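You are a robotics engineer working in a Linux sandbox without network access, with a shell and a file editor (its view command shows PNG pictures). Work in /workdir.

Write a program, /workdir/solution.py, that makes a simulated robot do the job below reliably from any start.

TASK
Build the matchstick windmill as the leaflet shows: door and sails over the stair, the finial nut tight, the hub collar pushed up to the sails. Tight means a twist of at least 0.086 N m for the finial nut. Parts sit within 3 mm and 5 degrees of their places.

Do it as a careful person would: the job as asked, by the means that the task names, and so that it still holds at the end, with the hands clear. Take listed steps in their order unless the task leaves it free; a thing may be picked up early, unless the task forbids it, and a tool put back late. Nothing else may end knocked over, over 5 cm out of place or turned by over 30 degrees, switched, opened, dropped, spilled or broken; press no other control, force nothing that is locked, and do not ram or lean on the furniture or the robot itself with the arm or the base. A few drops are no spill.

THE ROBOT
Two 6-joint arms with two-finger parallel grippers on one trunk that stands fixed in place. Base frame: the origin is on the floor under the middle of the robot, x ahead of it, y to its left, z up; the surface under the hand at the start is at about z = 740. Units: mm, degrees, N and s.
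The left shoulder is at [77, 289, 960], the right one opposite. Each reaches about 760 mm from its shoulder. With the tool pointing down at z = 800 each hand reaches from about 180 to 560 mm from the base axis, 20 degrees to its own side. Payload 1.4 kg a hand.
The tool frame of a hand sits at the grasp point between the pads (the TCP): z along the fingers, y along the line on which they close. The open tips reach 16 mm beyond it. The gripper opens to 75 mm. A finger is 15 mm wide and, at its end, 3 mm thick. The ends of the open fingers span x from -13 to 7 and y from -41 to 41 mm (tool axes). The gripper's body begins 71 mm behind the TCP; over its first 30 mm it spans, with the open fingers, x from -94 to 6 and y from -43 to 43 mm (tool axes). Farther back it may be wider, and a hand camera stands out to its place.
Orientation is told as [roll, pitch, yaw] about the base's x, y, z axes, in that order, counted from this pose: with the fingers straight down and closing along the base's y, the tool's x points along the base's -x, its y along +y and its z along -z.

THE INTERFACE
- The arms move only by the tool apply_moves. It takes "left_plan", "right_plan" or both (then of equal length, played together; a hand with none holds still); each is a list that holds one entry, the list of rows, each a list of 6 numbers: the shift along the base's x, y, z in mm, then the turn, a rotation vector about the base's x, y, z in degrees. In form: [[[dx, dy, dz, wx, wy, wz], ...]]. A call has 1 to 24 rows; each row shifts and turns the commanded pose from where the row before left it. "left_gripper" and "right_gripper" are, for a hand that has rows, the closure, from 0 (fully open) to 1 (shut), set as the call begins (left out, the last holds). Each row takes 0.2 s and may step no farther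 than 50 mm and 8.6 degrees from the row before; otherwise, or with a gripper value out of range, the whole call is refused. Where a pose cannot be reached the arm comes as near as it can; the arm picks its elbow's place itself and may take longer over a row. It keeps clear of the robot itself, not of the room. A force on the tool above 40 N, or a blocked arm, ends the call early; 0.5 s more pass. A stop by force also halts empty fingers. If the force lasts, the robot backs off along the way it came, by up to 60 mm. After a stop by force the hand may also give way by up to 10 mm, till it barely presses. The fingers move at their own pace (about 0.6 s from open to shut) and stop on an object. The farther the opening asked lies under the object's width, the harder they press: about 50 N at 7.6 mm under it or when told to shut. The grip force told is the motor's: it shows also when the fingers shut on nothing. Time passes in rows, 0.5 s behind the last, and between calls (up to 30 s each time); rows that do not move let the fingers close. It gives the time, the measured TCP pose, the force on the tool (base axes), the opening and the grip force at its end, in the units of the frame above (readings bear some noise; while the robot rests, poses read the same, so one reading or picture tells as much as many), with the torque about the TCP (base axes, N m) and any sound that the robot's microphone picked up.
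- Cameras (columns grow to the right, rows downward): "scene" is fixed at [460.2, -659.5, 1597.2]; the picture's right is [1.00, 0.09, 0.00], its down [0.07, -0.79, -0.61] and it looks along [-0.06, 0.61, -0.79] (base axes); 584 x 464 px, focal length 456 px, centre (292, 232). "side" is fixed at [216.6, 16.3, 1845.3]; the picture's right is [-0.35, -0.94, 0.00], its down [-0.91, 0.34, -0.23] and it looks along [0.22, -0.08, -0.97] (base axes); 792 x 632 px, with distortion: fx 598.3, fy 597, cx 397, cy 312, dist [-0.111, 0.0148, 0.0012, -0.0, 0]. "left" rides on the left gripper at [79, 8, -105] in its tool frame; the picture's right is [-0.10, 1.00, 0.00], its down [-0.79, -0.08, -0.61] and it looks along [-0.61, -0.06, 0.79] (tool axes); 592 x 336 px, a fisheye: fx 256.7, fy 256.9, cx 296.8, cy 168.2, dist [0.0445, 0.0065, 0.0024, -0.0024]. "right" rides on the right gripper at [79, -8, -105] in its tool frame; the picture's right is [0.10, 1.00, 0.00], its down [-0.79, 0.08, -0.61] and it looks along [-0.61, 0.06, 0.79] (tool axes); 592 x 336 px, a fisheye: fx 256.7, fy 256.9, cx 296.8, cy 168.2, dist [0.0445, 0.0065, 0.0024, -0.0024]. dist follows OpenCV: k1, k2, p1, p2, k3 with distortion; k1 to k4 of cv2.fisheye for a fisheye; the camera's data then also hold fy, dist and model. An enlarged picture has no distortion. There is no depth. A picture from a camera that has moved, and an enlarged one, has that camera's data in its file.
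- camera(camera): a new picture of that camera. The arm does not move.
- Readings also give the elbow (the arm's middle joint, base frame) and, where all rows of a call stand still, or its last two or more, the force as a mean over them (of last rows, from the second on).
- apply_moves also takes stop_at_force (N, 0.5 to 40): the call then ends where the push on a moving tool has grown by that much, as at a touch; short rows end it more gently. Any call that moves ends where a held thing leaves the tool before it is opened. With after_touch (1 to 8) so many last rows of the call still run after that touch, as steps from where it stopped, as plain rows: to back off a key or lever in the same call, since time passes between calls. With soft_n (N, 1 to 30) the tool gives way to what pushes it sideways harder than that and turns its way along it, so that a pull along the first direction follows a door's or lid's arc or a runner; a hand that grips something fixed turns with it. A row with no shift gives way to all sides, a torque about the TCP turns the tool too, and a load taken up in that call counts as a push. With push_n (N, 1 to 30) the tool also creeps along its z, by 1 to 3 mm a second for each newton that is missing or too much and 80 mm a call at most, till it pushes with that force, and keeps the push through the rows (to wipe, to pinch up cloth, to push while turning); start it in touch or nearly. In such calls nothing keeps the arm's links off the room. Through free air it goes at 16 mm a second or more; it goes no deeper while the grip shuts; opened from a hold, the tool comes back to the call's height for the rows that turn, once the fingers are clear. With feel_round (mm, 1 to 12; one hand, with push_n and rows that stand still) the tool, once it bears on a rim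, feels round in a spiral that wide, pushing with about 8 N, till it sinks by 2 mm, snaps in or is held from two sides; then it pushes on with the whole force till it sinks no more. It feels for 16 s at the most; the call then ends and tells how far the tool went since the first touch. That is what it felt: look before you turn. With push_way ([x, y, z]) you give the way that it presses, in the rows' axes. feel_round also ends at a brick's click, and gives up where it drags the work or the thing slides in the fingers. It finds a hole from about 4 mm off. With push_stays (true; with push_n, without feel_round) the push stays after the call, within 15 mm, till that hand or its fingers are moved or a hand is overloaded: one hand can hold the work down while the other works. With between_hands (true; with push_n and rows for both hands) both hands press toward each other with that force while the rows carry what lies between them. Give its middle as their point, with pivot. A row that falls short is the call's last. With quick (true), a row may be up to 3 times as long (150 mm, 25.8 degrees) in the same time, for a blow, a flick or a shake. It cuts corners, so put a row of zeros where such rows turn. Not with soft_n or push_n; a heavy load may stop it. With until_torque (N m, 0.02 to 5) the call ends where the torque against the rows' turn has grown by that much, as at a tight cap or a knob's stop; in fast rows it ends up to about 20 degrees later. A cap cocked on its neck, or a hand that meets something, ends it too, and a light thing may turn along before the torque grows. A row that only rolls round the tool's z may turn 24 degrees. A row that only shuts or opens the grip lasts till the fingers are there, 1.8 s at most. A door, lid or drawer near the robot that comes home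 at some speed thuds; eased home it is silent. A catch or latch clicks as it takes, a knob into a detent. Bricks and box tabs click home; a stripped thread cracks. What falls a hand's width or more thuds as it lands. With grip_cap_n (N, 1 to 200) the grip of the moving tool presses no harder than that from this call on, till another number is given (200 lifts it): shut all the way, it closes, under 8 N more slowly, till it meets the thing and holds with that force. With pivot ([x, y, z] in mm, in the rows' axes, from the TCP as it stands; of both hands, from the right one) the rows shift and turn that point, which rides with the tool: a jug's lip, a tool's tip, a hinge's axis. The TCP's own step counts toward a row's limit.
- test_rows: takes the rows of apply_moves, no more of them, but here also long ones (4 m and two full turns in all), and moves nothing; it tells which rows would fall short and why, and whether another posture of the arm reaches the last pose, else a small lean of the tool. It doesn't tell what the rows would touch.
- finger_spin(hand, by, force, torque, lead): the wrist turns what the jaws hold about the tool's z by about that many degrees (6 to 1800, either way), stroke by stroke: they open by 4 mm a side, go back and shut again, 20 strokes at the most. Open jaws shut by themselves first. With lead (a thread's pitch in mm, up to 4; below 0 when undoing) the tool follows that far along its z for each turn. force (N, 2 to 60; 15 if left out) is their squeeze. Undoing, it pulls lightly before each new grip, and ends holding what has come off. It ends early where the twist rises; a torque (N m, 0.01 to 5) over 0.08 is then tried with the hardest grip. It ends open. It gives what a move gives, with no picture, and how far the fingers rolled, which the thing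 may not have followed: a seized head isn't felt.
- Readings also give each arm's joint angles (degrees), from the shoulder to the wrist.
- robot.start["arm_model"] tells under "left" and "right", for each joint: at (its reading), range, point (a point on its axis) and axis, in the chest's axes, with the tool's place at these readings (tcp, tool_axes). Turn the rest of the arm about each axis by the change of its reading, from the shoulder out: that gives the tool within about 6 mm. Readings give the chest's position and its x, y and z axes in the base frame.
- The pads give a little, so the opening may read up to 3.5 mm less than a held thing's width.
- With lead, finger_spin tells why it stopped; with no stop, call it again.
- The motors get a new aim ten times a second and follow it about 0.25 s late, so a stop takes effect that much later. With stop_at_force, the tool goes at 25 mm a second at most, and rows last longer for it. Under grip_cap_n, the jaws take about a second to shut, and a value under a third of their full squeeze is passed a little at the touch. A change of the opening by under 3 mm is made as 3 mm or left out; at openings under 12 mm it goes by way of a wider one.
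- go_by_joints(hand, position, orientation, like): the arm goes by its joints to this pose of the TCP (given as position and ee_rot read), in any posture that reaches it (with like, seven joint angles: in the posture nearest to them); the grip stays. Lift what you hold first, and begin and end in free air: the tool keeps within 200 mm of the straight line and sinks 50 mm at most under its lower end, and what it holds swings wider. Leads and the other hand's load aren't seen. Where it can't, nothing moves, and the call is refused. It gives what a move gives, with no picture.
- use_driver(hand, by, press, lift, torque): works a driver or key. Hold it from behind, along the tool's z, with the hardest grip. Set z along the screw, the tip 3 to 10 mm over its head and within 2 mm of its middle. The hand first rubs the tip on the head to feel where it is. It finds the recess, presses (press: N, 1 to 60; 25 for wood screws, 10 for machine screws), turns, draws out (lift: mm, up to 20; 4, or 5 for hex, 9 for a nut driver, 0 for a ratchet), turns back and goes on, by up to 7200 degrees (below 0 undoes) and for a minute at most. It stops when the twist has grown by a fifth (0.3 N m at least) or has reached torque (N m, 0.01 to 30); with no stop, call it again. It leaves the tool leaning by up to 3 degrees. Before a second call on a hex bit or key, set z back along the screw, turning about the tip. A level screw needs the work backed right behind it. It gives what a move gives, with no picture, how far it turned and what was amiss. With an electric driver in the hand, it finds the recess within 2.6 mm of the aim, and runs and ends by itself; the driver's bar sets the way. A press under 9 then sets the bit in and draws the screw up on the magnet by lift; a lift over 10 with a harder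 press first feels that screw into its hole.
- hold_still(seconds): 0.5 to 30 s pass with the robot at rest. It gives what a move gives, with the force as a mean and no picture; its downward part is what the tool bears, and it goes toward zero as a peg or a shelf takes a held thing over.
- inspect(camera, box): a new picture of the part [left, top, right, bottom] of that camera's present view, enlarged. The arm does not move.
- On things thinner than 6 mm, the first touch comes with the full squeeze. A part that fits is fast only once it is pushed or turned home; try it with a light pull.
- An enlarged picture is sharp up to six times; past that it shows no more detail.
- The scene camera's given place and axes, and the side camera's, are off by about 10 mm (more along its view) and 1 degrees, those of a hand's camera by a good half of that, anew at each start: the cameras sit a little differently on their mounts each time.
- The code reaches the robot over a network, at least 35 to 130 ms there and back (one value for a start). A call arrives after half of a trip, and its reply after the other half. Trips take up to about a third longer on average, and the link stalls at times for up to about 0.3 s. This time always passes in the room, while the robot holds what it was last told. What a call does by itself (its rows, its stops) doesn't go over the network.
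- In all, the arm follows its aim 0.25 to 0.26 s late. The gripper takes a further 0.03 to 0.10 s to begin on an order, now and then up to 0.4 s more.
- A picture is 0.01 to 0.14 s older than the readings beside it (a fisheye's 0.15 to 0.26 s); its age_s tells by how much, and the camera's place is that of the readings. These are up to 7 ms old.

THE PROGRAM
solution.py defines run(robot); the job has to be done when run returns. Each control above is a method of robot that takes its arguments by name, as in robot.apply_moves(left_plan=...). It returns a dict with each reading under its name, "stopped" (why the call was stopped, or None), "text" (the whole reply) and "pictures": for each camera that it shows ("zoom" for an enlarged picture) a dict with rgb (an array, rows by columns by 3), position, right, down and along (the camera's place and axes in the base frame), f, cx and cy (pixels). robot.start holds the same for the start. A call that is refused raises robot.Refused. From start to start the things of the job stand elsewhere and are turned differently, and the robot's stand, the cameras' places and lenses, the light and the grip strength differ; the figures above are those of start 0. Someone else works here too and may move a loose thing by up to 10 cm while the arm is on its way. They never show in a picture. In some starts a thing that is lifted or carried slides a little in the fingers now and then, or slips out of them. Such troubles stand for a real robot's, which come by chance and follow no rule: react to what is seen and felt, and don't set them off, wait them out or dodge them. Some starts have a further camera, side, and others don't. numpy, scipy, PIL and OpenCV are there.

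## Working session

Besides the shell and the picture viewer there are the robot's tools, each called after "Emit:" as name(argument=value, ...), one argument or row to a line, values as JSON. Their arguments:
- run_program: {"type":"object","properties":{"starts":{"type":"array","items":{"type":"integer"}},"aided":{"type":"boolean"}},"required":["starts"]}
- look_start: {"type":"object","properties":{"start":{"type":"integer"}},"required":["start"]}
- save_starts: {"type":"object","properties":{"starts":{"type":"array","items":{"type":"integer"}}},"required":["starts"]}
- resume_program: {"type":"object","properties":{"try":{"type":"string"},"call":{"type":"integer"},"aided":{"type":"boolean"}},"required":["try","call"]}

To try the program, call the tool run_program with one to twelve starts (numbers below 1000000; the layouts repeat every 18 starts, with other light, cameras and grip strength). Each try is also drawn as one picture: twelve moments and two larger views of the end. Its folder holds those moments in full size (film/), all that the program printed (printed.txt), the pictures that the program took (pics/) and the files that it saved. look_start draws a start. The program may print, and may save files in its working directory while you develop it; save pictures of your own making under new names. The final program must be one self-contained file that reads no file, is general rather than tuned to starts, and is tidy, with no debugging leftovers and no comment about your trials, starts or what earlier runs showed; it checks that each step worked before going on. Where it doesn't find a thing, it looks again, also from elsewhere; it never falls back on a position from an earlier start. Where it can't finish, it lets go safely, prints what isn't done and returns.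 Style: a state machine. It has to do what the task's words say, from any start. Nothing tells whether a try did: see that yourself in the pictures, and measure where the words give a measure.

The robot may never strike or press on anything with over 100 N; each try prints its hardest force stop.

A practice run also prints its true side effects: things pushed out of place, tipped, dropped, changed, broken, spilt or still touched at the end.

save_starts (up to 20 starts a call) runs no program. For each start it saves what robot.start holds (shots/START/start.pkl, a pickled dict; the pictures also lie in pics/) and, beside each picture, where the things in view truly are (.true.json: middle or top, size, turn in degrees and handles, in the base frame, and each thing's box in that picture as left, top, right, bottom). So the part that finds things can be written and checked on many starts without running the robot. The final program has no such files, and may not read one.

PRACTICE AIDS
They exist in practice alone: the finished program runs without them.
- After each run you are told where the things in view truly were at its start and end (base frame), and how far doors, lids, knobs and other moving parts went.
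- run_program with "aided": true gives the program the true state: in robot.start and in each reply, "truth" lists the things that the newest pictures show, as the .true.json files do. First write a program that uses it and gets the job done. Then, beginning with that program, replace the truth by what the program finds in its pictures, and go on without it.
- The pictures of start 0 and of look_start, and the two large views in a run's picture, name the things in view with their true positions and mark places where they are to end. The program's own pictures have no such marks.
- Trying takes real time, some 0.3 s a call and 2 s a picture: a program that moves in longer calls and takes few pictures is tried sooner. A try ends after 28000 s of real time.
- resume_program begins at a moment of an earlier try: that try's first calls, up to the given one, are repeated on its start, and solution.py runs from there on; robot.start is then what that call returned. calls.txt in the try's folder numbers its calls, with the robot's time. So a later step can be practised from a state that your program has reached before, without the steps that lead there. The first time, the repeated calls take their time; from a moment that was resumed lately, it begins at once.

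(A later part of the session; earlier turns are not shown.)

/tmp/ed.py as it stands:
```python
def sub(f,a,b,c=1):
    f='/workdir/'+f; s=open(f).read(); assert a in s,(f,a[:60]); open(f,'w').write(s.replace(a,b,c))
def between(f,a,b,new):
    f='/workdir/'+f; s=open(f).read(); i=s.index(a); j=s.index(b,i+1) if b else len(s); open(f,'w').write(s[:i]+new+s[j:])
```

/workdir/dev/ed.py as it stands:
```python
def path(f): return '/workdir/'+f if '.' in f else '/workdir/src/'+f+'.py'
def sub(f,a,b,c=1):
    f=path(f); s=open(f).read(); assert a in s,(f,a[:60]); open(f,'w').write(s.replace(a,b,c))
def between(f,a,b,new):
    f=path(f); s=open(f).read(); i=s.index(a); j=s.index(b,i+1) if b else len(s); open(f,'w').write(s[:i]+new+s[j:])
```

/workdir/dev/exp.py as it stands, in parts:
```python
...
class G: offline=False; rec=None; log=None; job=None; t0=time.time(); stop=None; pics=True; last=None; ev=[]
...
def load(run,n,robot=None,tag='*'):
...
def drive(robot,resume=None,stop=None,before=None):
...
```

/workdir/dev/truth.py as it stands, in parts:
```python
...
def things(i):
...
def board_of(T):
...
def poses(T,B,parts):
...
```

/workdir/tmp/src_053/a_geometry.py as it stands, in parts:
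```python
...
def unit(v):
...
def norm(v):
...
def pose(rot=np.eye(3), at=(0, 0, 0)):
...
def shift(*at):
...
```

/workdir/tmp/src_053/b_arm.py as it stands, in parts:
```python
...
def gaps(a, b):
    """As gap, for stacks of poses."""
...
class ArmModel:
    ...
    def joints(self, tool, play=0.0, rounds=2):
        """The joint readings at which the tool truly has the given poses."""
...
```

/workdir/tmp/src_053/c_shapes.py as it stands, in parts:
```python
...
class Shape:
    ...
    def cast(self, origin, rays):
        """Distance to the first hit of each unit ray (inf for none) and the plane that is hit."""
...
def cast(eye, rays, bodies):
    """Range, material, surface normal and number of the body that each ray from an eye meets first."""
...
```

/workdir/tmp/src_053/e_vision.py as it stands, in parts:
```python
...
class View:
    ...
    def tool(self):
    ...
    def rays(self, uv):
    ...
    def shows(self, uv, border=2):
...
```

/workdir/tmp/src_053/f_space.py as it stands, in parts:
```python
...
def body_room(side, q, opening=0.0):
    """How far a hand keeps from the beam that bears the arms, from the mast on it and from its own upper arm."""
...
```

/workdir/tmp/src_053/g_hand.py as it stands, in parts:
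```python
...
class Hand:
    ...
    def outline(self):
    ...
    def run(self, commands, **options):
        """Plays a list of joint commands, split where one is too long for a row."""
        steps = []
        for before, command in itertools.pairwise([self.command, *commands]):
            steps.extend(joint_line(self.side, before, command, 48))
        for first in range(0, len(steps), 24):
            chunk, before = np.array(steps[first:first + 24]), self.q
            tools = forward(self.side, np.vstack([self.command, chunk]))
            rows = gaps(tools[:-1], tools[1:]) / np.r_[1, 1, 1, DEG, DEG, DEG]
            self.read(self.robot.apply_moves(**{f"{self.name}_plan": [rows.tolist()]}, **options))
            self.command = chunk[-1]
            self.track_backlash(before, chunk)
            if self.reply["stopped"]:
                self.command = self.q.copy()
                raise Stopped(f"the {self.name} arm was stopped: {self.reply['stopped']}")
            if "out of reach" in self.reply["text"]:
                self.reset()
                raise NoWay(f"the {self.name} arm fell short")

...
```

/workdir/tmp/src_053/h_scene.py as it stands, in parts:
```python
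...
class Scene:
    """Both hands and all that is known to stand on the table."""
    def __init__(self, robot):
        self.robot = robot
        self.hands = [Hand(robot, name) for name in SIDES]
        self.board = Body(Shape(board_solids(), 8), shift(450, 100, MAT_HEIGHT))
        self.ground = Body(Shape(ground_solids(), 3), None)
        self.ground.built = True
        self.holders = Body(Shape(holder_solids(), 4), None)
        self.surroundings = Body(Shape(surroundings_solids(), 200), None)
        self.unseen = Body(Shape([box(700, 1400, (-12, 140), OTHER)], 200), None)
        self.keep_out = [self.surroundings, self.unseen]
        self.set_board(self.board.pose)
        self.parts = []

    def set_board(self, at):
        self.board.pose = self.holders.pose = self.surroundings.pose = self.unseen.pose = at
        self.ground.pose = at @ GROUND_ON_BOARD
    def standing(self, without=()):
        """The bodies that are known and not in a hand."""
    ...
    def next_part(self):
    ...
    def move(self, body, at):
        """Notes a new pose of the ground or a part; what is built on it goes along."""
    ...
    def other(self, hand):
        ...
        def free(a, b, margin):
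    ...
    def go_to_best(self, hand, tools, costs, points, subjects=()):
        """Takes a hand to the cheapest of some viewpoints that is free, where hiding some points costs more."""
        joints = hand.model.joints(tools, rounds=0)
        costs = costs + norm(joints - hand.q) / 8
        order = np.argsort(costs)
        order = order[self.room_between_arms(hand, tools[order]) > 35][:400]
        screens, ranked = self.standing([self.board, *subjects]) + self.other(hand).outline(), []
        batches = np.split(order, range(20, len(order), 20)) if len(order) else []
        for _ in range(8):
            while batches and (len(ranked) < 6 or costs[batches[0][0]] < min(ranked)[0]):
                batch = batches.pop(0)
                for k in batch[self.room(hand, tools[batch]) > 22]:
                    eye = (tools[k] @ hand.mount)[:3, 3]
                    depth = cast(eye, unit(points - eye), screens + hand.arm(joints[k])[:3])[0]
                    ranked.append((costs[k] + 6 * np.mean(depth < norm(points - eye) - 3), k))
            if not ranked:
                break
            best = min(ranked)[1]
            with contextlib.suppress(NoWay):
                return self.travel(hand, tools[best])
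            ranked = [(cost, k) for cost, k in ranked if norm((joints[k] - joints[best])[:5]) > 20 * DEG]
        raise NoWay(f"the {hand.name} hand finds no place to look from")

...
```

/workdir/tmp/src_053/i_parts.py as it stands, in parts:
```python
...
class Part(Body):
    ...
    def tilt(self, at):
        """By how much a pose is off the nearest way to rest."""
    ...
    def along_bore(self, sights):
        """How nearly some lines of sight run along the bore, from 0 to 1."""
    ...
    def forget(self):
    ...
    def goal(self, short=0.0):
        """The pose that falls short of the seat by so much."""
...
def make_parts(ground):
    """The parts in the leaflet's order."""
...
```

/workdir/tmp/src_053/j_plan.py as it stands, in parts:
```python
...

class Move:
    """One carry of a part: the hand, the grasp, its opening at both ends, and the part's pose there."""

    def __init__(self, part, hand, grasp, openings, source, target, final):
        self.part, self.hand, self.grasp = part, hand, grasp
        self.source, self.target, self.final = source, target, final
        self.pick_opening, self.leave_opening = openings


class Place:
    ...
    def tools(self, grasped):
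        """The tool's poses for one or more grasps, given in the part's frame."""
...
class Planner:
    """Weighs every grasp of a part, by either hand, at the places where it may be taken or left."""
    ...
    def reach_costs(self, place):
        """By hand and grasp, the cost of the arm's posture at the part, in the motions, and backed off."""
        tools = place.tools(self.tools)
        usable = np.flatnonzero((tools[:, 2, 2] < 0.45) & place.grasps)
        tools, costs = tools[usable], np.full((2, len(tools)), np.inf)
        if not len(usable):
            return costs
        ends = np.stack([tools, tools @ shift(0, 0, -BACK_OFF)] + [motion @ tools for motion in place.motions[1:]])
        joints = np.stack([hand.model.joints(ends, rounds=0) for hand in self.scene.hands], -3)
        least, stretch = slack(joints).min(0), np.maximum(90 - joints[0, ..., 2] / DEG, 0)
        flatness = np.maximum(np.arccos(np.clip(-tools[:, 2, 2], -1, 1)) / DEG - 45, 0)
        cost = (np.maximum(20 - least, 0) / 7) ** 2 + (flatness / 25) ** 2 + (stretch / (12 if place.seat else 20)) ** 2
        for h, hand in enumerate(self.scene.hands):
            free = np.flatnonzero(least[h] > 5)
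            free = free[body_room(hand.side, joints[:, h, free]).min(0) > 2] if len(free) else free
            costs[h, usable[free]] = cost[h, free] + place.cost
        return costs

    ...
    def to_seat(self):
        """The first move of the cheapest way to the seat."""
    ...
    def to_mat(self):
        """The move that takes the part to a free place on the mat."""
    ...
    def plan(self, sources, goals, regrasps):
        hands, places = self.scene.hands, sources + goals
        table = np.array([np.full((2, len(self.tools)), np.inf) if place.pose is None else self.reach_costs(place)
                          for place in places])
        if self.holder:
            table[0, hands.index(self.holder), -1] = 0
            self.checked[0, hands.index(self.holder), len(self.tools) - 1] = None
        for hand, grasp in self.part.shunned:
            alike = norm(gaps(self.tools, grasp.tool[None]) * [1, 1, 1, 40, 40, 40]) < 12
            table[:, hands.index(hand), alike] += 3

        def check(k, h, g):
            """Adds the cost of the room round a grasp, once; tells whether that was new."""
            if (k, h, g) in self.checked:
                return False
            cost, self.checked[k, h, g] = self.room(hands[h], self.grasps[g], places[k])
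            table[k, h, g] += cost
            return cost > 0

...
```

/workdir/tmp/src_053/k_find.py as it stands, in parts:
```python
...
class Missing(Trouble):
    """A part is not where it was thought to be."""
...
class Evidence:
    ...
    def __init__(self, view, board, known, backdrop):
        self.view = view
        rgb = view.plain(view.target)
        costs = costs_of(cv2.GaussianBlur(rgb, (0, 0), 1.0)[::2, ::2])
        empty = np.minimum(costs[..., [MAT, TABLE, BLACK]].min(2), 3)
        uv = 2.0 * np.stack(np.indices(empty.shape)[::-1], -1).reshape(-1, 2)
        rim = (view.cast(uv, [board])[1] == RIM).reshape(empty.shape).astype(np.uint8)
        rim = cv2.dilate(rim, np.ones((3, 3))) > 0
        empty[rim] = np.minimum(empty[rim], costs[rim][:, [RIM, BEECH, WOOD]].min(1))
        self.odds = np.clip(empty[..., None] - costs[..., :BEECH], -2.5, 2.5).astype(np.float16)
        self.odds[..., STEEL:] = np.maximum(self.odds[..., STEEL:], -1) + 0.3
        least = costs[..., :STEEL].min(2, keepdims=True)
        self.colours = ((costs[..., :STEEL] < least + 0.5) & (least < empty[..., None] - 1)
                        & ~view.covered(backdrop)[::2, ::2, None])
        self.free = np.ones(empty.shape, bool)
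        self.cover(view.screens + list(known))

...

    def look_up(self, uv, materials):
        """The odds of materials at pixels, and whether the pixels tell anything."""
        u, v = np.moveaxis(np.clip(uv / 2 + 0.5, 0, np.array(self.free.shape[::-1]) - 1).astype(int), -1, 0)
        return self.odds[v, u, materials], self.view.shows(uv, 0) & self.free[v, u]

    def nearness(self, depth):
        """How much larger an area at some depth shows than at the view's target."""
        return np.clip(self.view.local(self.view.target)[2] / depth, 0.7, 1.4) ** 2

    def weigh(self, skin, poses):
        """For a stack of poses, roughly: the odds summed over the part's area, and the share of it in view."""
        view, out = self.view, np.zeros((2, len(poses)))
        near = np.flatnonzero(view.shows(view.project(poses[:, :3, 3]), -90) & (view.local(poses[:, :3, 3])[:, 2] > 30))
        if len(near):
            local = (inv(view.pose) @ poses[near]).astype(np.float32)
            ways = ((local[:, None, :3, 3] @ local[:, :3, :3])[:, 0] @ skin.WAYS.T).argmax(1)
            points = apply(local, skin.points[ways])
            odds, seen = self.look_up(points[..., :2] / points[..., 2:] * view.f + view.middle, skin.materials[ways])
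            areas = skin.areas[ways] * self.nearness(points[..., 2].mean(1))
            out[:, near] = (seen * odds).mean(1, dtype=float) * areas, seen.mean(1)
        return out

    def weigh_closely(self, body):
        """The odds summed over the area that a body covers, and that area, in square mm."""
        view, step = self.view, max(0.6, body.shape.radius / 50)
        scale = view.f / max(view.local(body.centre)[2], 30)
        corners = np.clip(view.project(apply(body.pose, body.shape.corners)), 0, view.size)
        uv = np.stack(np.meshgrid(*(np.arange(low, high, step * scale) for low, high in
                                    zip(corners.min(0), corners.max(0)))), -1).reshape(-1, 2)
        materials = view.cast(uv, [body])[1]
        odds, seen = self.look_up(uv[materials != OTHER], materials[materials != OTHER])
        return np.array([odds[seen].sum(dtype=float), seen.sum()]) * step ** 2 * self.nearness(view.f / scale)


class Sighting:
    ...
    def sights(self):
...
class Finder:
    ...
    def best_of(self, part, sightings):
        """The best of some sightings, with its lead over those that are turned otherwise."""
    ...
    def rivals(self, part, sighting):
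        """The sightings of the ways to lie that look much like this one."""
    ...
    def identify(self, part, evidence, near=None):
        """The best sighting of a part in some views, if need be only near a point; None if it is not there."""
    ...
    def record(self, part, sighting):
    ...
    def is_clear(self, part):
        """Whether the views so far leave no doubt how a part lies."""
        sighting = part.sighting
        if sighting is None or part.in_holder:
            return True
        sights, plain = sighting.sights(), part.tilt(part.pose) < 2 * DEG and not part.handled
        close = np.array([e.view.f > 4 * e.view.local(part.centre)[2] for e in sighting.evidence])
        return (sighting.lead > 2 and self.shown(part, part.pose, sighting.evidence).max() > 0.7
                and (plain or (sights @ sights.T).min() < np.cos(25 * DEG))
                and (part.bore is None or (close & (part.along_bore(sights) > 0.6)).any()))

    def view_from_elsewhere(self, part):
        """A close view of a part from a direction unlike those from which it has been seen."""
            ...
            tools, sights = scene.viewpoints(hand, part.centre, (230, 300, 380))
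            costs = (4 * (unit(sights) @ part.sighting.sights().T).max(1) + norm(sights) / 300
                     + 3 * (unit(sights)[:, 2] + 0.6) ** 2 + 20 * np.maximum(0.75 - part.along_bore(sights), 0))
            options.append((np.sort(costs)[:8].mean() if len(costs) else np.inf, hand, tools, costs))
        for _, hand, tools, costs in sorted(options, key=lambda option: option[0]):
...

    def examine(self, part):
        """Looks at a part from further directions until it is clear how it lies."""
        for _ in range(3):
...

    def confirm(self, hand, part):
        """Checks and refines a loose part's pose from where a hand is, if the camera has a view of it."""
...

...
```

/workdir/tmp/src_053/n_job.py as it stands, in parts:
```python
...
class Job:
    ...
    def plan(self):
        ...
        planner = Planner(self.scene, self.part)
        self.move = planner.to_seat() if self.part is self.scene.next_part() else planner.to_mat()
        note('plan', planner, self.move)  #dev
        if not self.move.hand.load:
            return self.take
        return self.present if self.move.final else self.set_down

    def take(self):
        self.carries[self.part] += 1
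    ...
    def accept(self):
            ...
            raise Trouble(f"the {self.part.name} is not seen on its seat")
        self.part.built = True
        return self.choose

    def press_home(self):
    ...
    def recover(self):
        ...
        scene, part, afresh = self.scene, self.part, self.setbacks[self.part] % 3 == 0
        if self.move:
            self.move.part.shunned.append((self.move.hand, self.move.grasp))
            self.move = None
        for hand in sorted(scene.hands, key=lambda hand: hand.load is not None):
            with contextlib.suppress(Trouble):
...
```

```bash
cd /workdir/dev; export OMP_NUM_THREADS=1 OPENBLAS_NUM_THREADS=1; cat > e54.py <<'E'
from ed import *
sub('k_find','''        rim = (view.cast(uv, [board])[1] == RIM).reshape(empty.shape).astype(np.uint8)
        rim = cv2.dilate(rim, np.ones((3, 3))) > 0
''','''        materials = view.cast(uv, [board])[1].reshape(empty.shape)
        self.mat, rim = materials == MAT, cv2.dilate(np.uint8(materials == RIM), np.ones((3, 3))) > 0
''')
between('k_find','    def look_up(','    def nearness(','''    def look_up(self, points, materials):
        """The odds of materials at points in the camera's frame, and whether the picture tells anything there."""
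        view = self.view
        uv = points[..., :2] / points[..., 2:] * view.f + view.middle
        u, v = np.moveaxis(np.clip(uv / 2 + 0.5, 0, np.array(self.free.shape[::-1]) - 1).astype(int), -1, 0)
        behind_board = self.mat[v, u] & (points @ view.pose[2, :3] + view.pose[2, 3] < MAT_HEIGHT - 1)
        return self.odds[v, u, materials], view.shows(uv, 0) & self.free[v, u] & ~behind_board

''')
sub('k_find','self.look_up(points[..., :2] / points[..., 2:] * view.f + view.middle, skin.materials[ways])','self.look_up(points, skin.materials[ways])')
sub('k_find','''        materials = view.cast(uv, [body])[1]
        odds, seen = self.look_up(uv[materials != OTHER], materials[materials != OTHER])
''','''        depth, materials = view.cast(uv, [body])[:2]
        hit = materials != OTHER
        odds, seen = self.look_up(view.rays(uv[hit]) @ view.pose[:3, :3] * depth[hit, None], materials[hit])
''')
sub('k_find','''        return (sighting.lead > 2 and self.shown''','''        return (sighting.lead > (2 if plain else 5) and self.shown''')
sub('k_find','''            costs = (4 * (unit(sights) @ part.sighting.sights().T).max(1) + norm(sights) / 300
                     + 3 * (unit(sights)[:, 2] + 0.6) ** 2 + 20 * np.maximum(0.75 - part.along_bore(sights), 0))
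''','''            ways = unit(sights)
            costs = (4 * (ways @ part.sighting.sights().T).max(1) + norm(sights) / 300 + 3 * (ways[:, 2] + 0.6) ** 2
                     + 20 * np.maximum(ways[:, 2] + 0.4, 0) + 20 * np.maximum(0.75 - part.along_bore(ways), 0))
''')
between('k_find','    def examine(','    def confirm(','''    def sight_again(self, part, evidence):
        """A sighting of a part where it is known to lie, or None."""
        kept = (self.sight_resting if part.tilt(part.pose) < 2 * DEG else self.sight_leaning)(part, part.pose, evidence)
        best = self.best_of(part, [kept] + self.rivals(part, kept))
        return best if best.good or best.sharp else None

    def examine(self, part):
        """Looks at a part from further directions until it is clear how it lies."""
        missed = False
        for _ in range(3):
            if not self.is_clear(part):
                new = self.evidence(self.view_from_elsewhere(part), part)
                stayed = new.weigh(part.skin, part.pose[None])[0, 0] > 0
                evidence = [new] + part.sighting.evidence[:4 * stayed]
                if sighting := self.identify(part, evidence, part.centre) or stayed and self.sight_again(part, evidence):
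                    self.record(part, sighting)
                elif missed:
                    raise Missing(part)
                else:
                    missed = True
                    self.scene.poor_eyes.append(new.view.pose[:3, 3])

''')
sub('h_scene','''        self.parts = []

''','''        self.parts = []
        self.poor_eyes = []     # the cameras' places where the step at hand has failed

''')
sub('h_scene','''        joints = hand.model.joints(tools, rounds=0)
        costs = costs + norm(joints - hand.q) / 8
''','''        joints, eyes = hand.model.joints(tools, rounds=0), (tools @ hand.mount)[:, :3, 3]
        costs = costs + norm(joints - hand.q) / 8
        for eye in self.poor_eyes:
            costs += 1.5 * np.exp(-(norm(eyes - eye) / 120) ** 2)
''')
sub('h_scene','self.standing([self.board, *subjects]) + self.other(hand).outline(), []','self.standing(subjects) + self.other(hand).outline(), []')
sub('h_scene','''                    eye = (tools[k] @ hand.mount)[:3, 3]
                    depth = cast(eye, unit(points - eye), screens + hand.arm(joints[k])[:3])[0]
                    ranked.append((costs[k] + 6 * np.mean(depth < norm(points - eye) - 3), k))
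''','''                    depth = cast(eyes[k], unit(points - eyes[k]), screens + hand.arm(joints[k])[:3])[0]
                    ranked.append((costs[k] + 6 * np.mean(depth < norm(points - eyes[k]) - 3), k))
''')
sub('j_plan','''            free = free[body_room(hand.side, joints[:, h, free]).min(0) > 2] if len(free) else free
            costs[h, usable[free]] = cost[h, free] + place.cost
''','''            if len(free):
                room = body_room(hand.side, joints[:, h, free]).min(0)
                cramped = (np.maximum((40 if place.seat else 22) - room, 0) / 5.5) ** 2
                costs[h, usable[free]] = np.where(room > 2, cost[h, free] + cramped + place.cost, np.inf)
''')
between('j_plan','        for hand, grasp in self.part.shunned:','        def check(','''        for hand, grasp, tool in self.part.shunned:
            table[:, hands.index(hand), alike(self.tools, grasp.tool)] += 3
            for k, place in enumerate(places):
                if place.pose is not None:
                    table[k, hands.index(hand), alike(place.tools(self.tools), tool)] += 3

''')
sub('j_plan','''class Move:
''','''def alike(tools, tool):
    return norm(gaps(tools, tool[None]) * [1, 1, 1, 40, 40, 40]) < 12


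class Move:
''')
sub('g_hand','''            if "out of reach" in self.reply["text"]:
''','''            held_off = body_room(self.side, chunk).min() < 20 and np.abs(self.command - self.q)[3:].max() > 3.5 * DEG
            if held_off or "out of reach" in self.reply["text"]:
''')
sub('n_job','''        self.move = planner.to_seat() if self.part is self.scene.next_part() else planner.to_mat()
''','''        try:
            self.move = planner.to_seat() if self.part is self.scene.next_part() else planner.to_mat()
        except NoWay:
            if not planner.holder:
                self.part.forget()
            raise
''')
sub('n_job','''        self.part.built = True
        return self.choose
''','''        self.part.built, self.scene.poor_eyes = True, []
        return self.choose
''')
sub('n_job','''        if self.move:
            self.move.part.shunned.append((self.move.hand, self.move.grasp))
            self.move = None
''','''        scene.poor_eyes += [(hand.tool @ hand.mount)[:3, 3] for hand in scene.hands]
        if move := self.move:
            at = move.target if move.hand.load or move.source is None else move.source
            move.part.shunned.append((move.hand, move.grasp, at @ move.grasp.tool))
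            self.move = None
''')
E
python3 e54.py; cat plans.sh; time bash plans.sh 2>&1 | cut -c1-200
```

```text
export OMP_NUM_THREADS=1 OPENBLAS_NUM_THREADS=1; cd /workdir
python3 dev/t11.py 0 2 3 4 5 6 9 12 14 > tmp/o1.txt 2>&1 & python3 dev/t11.py 1 7 8 10 11 13 15 16 17 > tmp/o2.txt 2>&1; wait; tail -q -n +3 tmp/o1.txt tmp/o2.txt | sort -n
0 [474.  30.] 7s roof:R18 fini:R21 <l8/0> <l12/0> <l12/0> <l12/0>
1 [474.  30.] 5s stai:LL6 head:L14 fini:R12 <l8/0> <l12/0> <l12/0> <l12/0>
2 [374.  80.] 6s stai:LL4 head:L19 wind:RL6 <l8/0> <l12/0> <l12/0> <l12/0>
3 [374. 180.] 17s head:RL12 roof:RL11 fini:L18 tail:L17 wind:LL6 <l8/0> red :R21 <l12/0> <l12/0> hub :R19 <l12/0>
4 [374.  30.] 8s wind:RL6 <l8/0> <l12/0> <l12/0> hub :RL7 <l12/0>
5 [474.  80.] 10s stai:LL5 head:R17 roof:R17 tail:RL13 <l8/0> red :L18 <l12/0> <l12/0> hub :R13 <l12/0>
6 [424. 180.] 15s (medi aside for stai) stai:LL12 roof:R16 tail:RL11 <l8/0> <l12/0> <l12/0> hub :RL6 <l12/0>
7 [424. 180.] 34s (blue aside for fini) fini:RR35 tail:RL11 <l8/0> <l12/0> <l12/0> hub :RL6 <l12/0>
8 [474.  80.] 16s stai:LL5 head:RR19 roof:R14 fini:R25 tail:RL15 <l8/0> <l12/0> <l12/0> hub :R13 <l12/0>
9 [474. 130.] 40s head:R22 fini:RL30 tail:RL13 <l8/0> <l12/0> <l12/0> hub :RL6 <l12/0>
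10 [524. 180.] 14s stai:LL5 head:RLL12 roof:RL12 tail:RL18 <l8/0> red :L26 <l12/0> <l12/0> <l12/0>
11 [474. 230.] 32s stai:L19 fini:RL28 tail:RL14 <l8/0> red :L14 <l12/0> <l12/0> <l12/0>
12 [474. 130.] 22s stai:LL5 head:LL14 roof:RL11 fini:R21 tail:RL12 <l8/0> red :R13 <l12/0> <l12/0> hub :RL6 <l12/0>
13 [424.  80.] 37s roof:R14 fini:R48 tail:R13 <l8/0> <l12/0> <l12/0> hub :RL6 <l12/0>
14 [374. 180.] 18s stai:LL4 roof:L13 fini:LL22 tail:L17 wind:LL6 <l8/0> red :L26 <l12/0> <l12/0> hub :R19 <l12/0>
15 [474. 130.] 17s door:LL6 roof:R22 fini:L22 tail:RL12 <l8/0> <l12/0> <l12/0> hub :RL6 <l12/0>
16 [424.  80.] 7s stai:L16 tail:R13 <l8/0> red :R18 <l12/0> <l12/0> hub :RL6 <l12/0>
17 [474.  30.] 8s head:R15 <l8/0> red :RR35 <l12/0> <l12/0> <l12/0>
real	2m56.377s
user	5m22.949s
sys	0m0.578s
```

```bash
cd /workdir/dev; cat t11.py
```

```text
from truth import *
import pickle,time
class R: pass
t=time.time(); r=R(); r.start=pickle.load(open('shots/0/start.pkl','rb')); S=Scene(r); S.parts=make_parts(S.ground); S.keep_out=[S.surroundings]; print(time.time()-t)
print([(p.name,len(p.grasps),[round(t/DEG) for _,t in p.rests]) for p in S.parts])
for i in map(int,sys.argv[1:] or range(18)):
    T=things(i); B=board_of(T); S.set_board(shift(*B,752)); Q=poses(T,B,S.parts); t=time.time(); out=[]
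    for p in S.parts: p.pose=Q.get(p.name); p.built=False; p.in_holder=p.holder is not None
    for p in S.parts:
        if p.pose is None: out.append(p.name[:4]+':?')
        else:
          try:
            while h:=Planner(S,p).hindrance():
                m=Planner(S,h).to_mat(); h.pose=m.target; h.in_holder=False; out.append('(%s aside for %s)'%(h.name[:4],p.name[:4]))
            pl=Planner(S,p); m=pl.to_seat(); lean=np.arccos(-(m.target@m.grasp.tool)[2,2])/DEG
            (len(pl.legs)>1 or pl.cost>12) and out.append('%s:%s%.0f'%(p.name[:4],''.join('LR'[h] for _,h,_ in pl.legs),pl.cost-REGRASP_COST*(len(pl.legs)-1)))
          except Trouble as e: out.append(p.name[:4]+':FAIL')
        if p.level:
            p.pose=p.goal(8); p.in_holder=False; pl=Planner(S,p,grasps=p.pushes())
            try: m=pl.in_place([p.goal(s*8-PUSH_GAP)@inv(p.pose) for s in (.5,0)]); T=p.pose@m.grasp.tool; out.append('<%s%.0f/%.0f>'%(m.hand.name[0],pl.cost,np.arcsin(abs(T[2,1]))/DEG))
            except Trouble: out.append('<FAIL>')
        p.pose=p.goal(); p.built=True; p.in_holder=False
    print(i,B,'%.0fs'%(time.time()-t),' '.join(out))
```

```bash
cd /workdir; export OMP_NUM_THREADS=1 OPENBLAS_NUM_THREADS=1; cat > dev/t57.py <<'E'
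# final postures for the late parts
from truth import *
import pickle,time
np.set_printoptions(precision=0, suppress=True, linewidth=170)
class R: pass
r=R(); r.start=pickle.load(open('shots/0/start.pkl','rb')); S=Scene(r); S.parts=make_parts(S.ground); S.keep_out=[S.surroundings]
for i in map(int,sys.argv[1:]):
    T=things(i); B=board_of(T); S.set_board(shift(*B,752)); Q=poses(T,B,S.parts)
    for p in S.parts: p.pose=Q.get(p.name); p.built=False; p.in_holder=p.holder is not None
    for p in S.parts:
        if p.level or p.name=='tail vane':
            pl=Planner(S,p); m=pl.to_seat()
            (a,b),h,g=pl.legs[-1]
            if len(pl.legs)==1:
                t=m.target@m.grasp.tool; q=m.hand.model.joints(t)
                if pl.cost>9: print(i,p.name,m.hand.name,'cost %.0f'%pl.cost,'w',m.grasp.width,'lean %.0f'%(np.arccos(-t[2,2])/DEG),q/DEG,'room %.0f'%body_room(m.hand.side,q))
        p.pose=p.goal(); p.built=True; p.in_holder=False
E
python3 dev/t57.py 3 14 5 10 > tmp/o1.txt & python3 dev/t57.py 16 11 12 8 > tmp/o2.txt; wait; cat tmp/o1.txt tmp/o2.txt
```

```text
3 tail vane left cost 17 w 5 lean 50 [ 23.  -2. 124.   9. 108.  15.] room 156
3 red sail right cost 21 w 23.5 lean 90 [ 71.  47. 119. -77. 141.  90.] room 38
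3 hub collar right cost 19 w 22 lean 30 [  74.   54.   47.   69.  119. -108.] room 95
14 tail vane left cost 17 w 5 lean 50 [ 23.  -2. 124.   9. 108.  15.] room 156
14 red sail left cost 26 w 5 lean 20 [ 28.  10. 103.  57.  72. -61.] room 186
14 hub collar right cost 19 w 22 lean 30 [  74.   54.   47.   69.  119. -108.] room 95
5 red sail left cost 18 w 5 lean 40 [ 24.  30.  81.  49.  54. -59.] room 254
5 hub collar right cost 13 w 22 lean 40 [ 53.  40.  67.  46. 121.  46.] room 139
10 red sail left cost 26 w 5 lean 50 [  6.  37.  71.  64.  40. -80.] room 253
10 blue sail left cost 10 w 23.5 lean 40 [ 19.  13. 110.  17. 102.  15.] room 185
16 tail vane right cost 13 w 5 lean 50 [ 49.  45.  58.  39. 126.  36.] room 198
16 red sail right cost 18 w 23.5 lean 90 [ 69.  52. 105. -68. 159. -90.] room 52
11 red sail left cost 14 w 5 lean 50 [ -0.  27.  87.  66.  39. -90.] room 225
12 red sail right cost 13 w 5 lean 60 [ 41.  45.  67.  17.  48. -30.] room 249
8 hub collar right cost 13 w 22 lean 40 [ 53.  40.  67.  46. 121.  46.] room 139
```

```bash
cd /workdir/dev; export OMP_NUM_THREADS=1 OPENBLAS_NUM_THREADS=1; cat > e55.py <<'E'
from ed import *
sub('j_plan','''        cost = (np.maximum(20 - least, 0) / 7) ** 2 + (flatness / 25) ** 2 + (stretch / (12 if place.seat else 20)) ** 2
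''','''        swing = np.maximum(np.abs(joints[0, ..., 4] / DEG - 90) - 50, 0)
        cost = ((np.maximum(20 - least, 0) / 7) ** 2
                + ((flatness / 25) ** 2 + (stretch / 20) ** 2 + (swing / 14) ** 2) * (2.8 if place.seat else 1))
''')
E
python3 e55.py; cd ..; python3 dev/t11.py 3 14 5 10 > tmp/o1.txt & python3 dev/t11.py 16 11 12 8 > tmp/o2.txt; wait; tail -q -n +3 tmp/o1.txt tmp/o2.txt;  python3 dev/t57.py 3 16
```

```text
3 [374. 180.] 17s head:RL12 roof:RL11 fini:L18 tail:L17 wind:LL6 <l8/0> red :R26 <l12/0> <l12/0> hub :R19 <l12/0>
14 [374. 180.] 16s stai:LL4 roof:L13 fini:LR24 tail:L17 wind:LL6 <l8/0> red :L26 <l12/0> <l12/0> hub :R19 <l12/0>
5 [474.  80.] 9s stai:LL5 head:R18 roof:R17 fini:R14 tail:RL13 <l8/0> red :L18 <l12/0> <l12/0> hub :R13 <l12/0>
10 [524. 180.] 13s stai:LL5 head:RLL12 roof:RL12 fini:L13 tail:RL18 <l8/0> red :L26 <l12/0> <l12/0> <l12/0>
16 [424.  80.] 11s stai:L16 tail:R13 <l8/0> red :R26 <l12/0> <l12/0> hub :RL6 <l12/0>
11 [474. 230.] 29s stai:L19 fini:RL29 tail:RL14 <l8/0> red :L14 <l12/0> <l12/0> <l12/0>
12 [474. 130.] 22s stai:LL5 head:LL14 roof:RL11 fini:R23 tail:RL12 <l8/0> red :R14 <l12/0> <l12/0> hub :RL6 <l12/0>
8 [474.  80.] 19s stai:LL5 head:RR20 roof:R14 fini:R31 tail:RL15 <l8/0> <l12/0> <l12/0> hub :R13 <l12/0>
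3 tail vane left cost 17 w 5 lean 50 [ 23.  -2. 124.   9. 108.  15.] room 156
3 red sail right cost 26 w 23.5 lean 90 [ 71.  47. 119. -77. 141.  90.] room 38
3 hub collar right cost 19 w 22 lean 30 [  74.   54.   47.   69.  119. -108.] room 95
16 tail vane right cost 13 w 5 lean 50 [ 49.  45.  58.  39. 126.  36.] room 198
16 red sail right cost 26 w 23.5 lean 90 [ 68.  48. 114. -74. 148. -90.] room 48
```

```bash
cd /workdir; export OMP_NUM_THREADS=1 OPENBLAS_NUM_THREADS=1; cat dev/t28.py | head -30; ls runs/053_start62/ck | sed -n '/^03[6-9]/p' | tr '\n' ' '; cat > solution.py <<'E'
import sys; sys.path.insert(0,'/workdir/dev')
from exp import *
def run(robot): drive(robot,resume=('053_start62',382),stop=lambda j,n: n=='tighten' or n=='recover' and len(G.ev)>5)
E
```

```text
# survey replays: what is found, against the truth
import sys; sys.path.insert(0,'/workdir/dev')
from exp import *
import glob
G.pics=False
for run in sys.argv[1:]:
    G.log=open('/dev/null','w'); G.offline=True; G.until=1e9
    n=int(os.path.basename(glob.glob(f'runs/{run}/ck/*_survey.pkl')[0])[:4]); job,st=load(run,n,Replay(run,n)); S=job.scene
    t=time.time()
    try: job.finder.survey()
    except Done: print('diverged')
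    i=int(run.split('start')[1]); T=TR.things(i); B=TR.board_of(T); Q=TR.poses(T,B,S.parts); off=S.board.pose@inv(shift(*B,752)); out=[]
    for p in S.parts:
        if p.pose is None: out.append(p.name+' MISSING')
        elif p.name in Q:
            mm,dg=p.apart(p.pose,off@Q[p.name])
            if mm>4 or dg>15: out.append('%s %.0f/%.0f s%.2f c%.1f'%(p.name,mm,dg,p.sighting.share,p.sighting.colour))
        if p.holder is not None and p.pose is not None: out.append('(%s %.2f %.1f)'%(p.name[:4],p.sighting.share,p.sighting.colour))
    print(run,'%.0fs'%(time.time()-t),out)
0363_make-room.pkl 0363_plan.pkl 0363_take.pkl 0374_plan.pkl 0374_present.pkl 0375_recover.pkl 0377_review.pkl 0382_locate.pkl 
```

Emit:
resume_program(
  try="053_start62",
  call=382,
)

```text
start 62: the program ran to its end; ended at 1092 s after 214 calls; force stops 0; side effects: none; picture: runs/054_start62/film.png
truly, at the start (base frame, mm): door tier middle [338.0, 213.0, 772.0], turned 113.0 degrees; wide tier middle [442.0, 317.0, 772.0], turned -55.0 degrees; mill gallery middle [448.0, 430.0, 766.0], turned 123.0 degrees; medium tier middle [351.0, 120.0, 772.0], turned 105.0 degrees; narrow tier middle [521.0, 237.0, 772.0], turned 30.0 degrees; door stair middle [357.0, 336.0, 758.0], turned 143.0 degrees; mill head middle [621.0, -282.0, 781.0], turned 69.0 degrees; mill roof middle [510.0, -335.0, 763.0], turned 17.0 degrees; tail vane middle [543.0, -285.0, 778.0], turned -90.0 degrees; wind shaft middle [401.0, -60.0, 760.0], turned -90.0 degrees; sail arm middle [337.0, -5.0, 764.0], turned 104.0 degrees; sail arm middle [374.0, -195.0, 818.0], turned 17.0 degrees; hub collar middle [374.0, -290.0, 763.0], turned -90.0 degrees; finial nut middle [401.0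, -329.0, 761.0], turned 139.0 degrees; rubbing cork middle [319.0, -482.0, 771.0], turned -90.0 degrees; wax tin middle [319.0, -562.0, 760.0], turned -90.0 degrees
truly, at the end (base frame, mm): door tier middle [499.0, 80.0, 784.0], turned -91.0 degrees; wide tier middle [500.0, 80.0, 814.0], turned -1.0 degrees; mill gallery middle [500.0, 80.0, 838.0], turned 88.0 degrees; medium tier middle [500.0, 80.0, 862.0], turned 86.0 degrees; narrow tier middle [500.0, 80.0, 892.0], turned -6.0 degrees; door stair middle [451.0, 80.0, 770.0], turned -90.0 degrees; mill head middle [507.0, 79.0, 931.0], turned -99.0 degrees; mill roof middle [500.0, 80.0, 939.0], turned -9.0 degrees; tail vane middle [544.0, -285.0, 778.0], turned -90.0 degrees; wind shaft middle [401.0, -60.0, 760.0], turned -90.0 degrees; sail arm middle [337.0, -5.0, 764.0], turned 104.0 degrees; sail arm middle [374.0, -195.0, 818.0], turned 173.0 degrees; hub collar middle [374.0, -290.0, 763.0], turned -90.0 degrees; finial nut middle [500.0, 80.0, 968.0], turned -76.0 degrees; mill ground middle [489.0, 80.0, 763.0], turned -90.0 degrees; windmill kit board middle [474.0, 80.0, 759.0], turned -90.0 degrees
setback: the right arm was stopped: stopped in row 3 (right hand): the held thing left the tool; the commanded pose is now the measured one
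setback: the right arm was stopped: stopped in row 4 (right hand): the held thing left the tool; the commanded pose is now the measured one
stopped at tighten finial nut
calls 596 940s
```

```bash
cd /workdir; grep -v "joint own" runs/054_start62/log.txt | cut -c1-130 | head -90
```

```text
382 == locate finial nut 520s
420  seen finial nut [-108.3 -428.7   -2.4] up [0.84, -0.54, 0.03] s0.92 c1.6 lead 4.6 n1
423  seen finial nut [-107.9 -429.1   -3.1] up [0.97, -0.26, 0.0] s0.89 c1.5 lead 18.7 n2
423 == make_room finial nut 582s
423 == plan finial nut 590s
423  plan RR cost 63.5 w 17.8 open 33.8 33.8 lean 10 q [  5.  39. 101.  41.  79. -80.]
423 == take finial nut 594s
427  confirm [0.6 -0.6 -0.0|0.0 0.0 -0.1] s0.93 c1.9 cam 0.68/15
429  missed [0.2 0.0 4.5|0.1 -0.2 -0.3]
430  closed 14.3 17.8
431   <apply_moves> stopped in row 3 (right hand): the held thing left the tool; the commanded pose is now the measured one
431 !! the right arm was stopped: stopped in row 3 (right hand): the held thing left the tool; the commanded pose is now the measu
431 == recover finial nut 612s
434 == review finial nut 614s
439  mill sta 0.3/1.5(0.9) doo 0.6/0.4(1.0) wid 0.7/0.9(0.8) gal 0.7/0.6(0.8) med 0.7/1.3(1.0) nar 0.7/1.6(0.9) hea 0.7/0.6(0.9) r
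439 == locate finial nut 622s
479  seen finial nut [-110.4 -425.7    4.7] up [0.9, -0.44, 0.04] s0.69 c1.4 lead 1.5 n1
484  seen finial nut [-104.9 -428.6   -3.1] up [0.97, -0.26, -0.0] s0.77 c1.6 lead 5.6 n1
488  seen finial nut [-106.3 -429.3   -3.2] up [0.97, -0.26, -0.0] s0.93 c1.5 lead inf n2
488 == make_room finial nut 694s
488 == plan finial nut 700s
488  plan RR cost 74.4 w 17.8 open 33.8 33.8 lean 10 q [  5.  39. 101.  41.  79. -80.]
488 == take finial nut 703s
492  confirm [0.5 0.2 -0.0|0.0 -0.0 0.5] s0.93 c1.6 cam 0.58/14
495  missed [-0.3 0.4 4.5|-0.1 0.2 -0.2]
496  closed 18.9 17.8
497   <apply_moves> stopped in row 4 (right hand): the held thing left the tool; the commanded pose is now the measured one
497 !! the right arm was stopped: stopped in row 4 (right hand): the held thing left the tool; the commanded pose is now the measu
497 == recover finial nut 727s
501 == review finial nut 729s
506  mill sta 0.3/1.7(0.9) doo 0.5/0.5(1.0) wid 0.7/0.8(0.9) gal 0.7/1.0(0.9) med 0.7/1.2(1.0) nar 0.7/1.2(1.0) hea 0.9/0.5(0.9) r
506 == locate finial nut 738s
544  seen finial nut [-107.7 -427.4   -3. ] up [0.87, -0.5, 0.0] s0.91 c1.8 lead 7.9 n1
546  seen finial nut [-107.4 -427.8   -3.3] up [0.97, -0.26, 0.0] s0.85 c1.6 lead 16.1 n2
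546 == make_room finial nut 796s
546 == plan finial nut 804s
546  plan RL cost 63.7 w 17.8 open 33.8 33.8 lean 30 q [55. 47. 90. 15. 85.  1.]
546 == take finial nut 808s
550  confirm [0.3 -0.2 -0.0|-0.0 0.0 -0.2] s0.93 c1.7 cam 0.85/44
553  missed [2.3 -0.4 3.6|0.0 0.3 -0.4]
554  closed 16.1 17.8
556  load [-0.6 0.4 -2.1|-0.4 1.0 0.3] s0.84 c1.8 n1 cam 0.87/74
556 == plan finial nut 839s
556  plan RL cost 30.1 w 17.8 open None 33.8 lean 31 q [55. 45. 91. 13. 85.  1.]
556 == set_down finial nut 841s
559  load [0.1 0.0 -1.0|-0.5 0.1 -0.2] s0.85 c2.0 n1 cam 0.92/210
564  confirm [0.6 -1.4 -0.0|-0.0 0.0 -0.4] s0.80 c1.9 cam 0.89/101
564 == locate finial nut 860s
564 == make_room finial nut 860s
564 == plan finial nut 860s
564  plan L cost 9.4 w 17.8 open 33.8 33.8 lean 60 q [ 38.  20. 100.  16. 133.  35.]
564 == take finial nut 861s
569  confirm [0.4 -0.2 -0.0|0.0 -0.0 -1.9] s0.78 c1.8 cam 0.79/30
570  missed [0.8 -0.8 1.0|-0.5 0.2 -0.0]
571  closed 15.9 17.8
573  load [0.8 1.4 -0.1|1.0 -0.6 -0.1] s0.82 c1.1 n1 cam 0.78/32
573 == plan finial nut 880s
573  plan L cost 4.7 w 17.8 open None 33.8 lean 59 q [ 38.  20.  99.  17. 132.  36.]
573 == present finial nut 880s
577  bymill 0.88/152 [0.6 -0.6 1.1|-0.2 0.2 0.0]
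579  load [-0.1 -0.0 0.6|-0.2 0.4 0.0] s0.95 c1.7 n1 cam 0.00/0 0.82/41
579   rel [-2.6 1.3 9.6|-0.2 0.7 -0.3]
579 == join finial nut 896s
582   rel [-1.0 1.6 2.4|0.2 0.3 0.0]
585  peck 3.4 [-3.2  2.7  2.5]
588   rel* [0.1 0.4 -3.1|-0.2 -1.0 -0.1]
588  entered 3.1 0.4
591 == let_go finial nut 934s
596  seat 6.1 aside 0.4 abs [0.5 -0.9 5.5|0.4 0.2 -8.4]
596 == accept finial nut 940s
596 == tighten finial nut 940s
```

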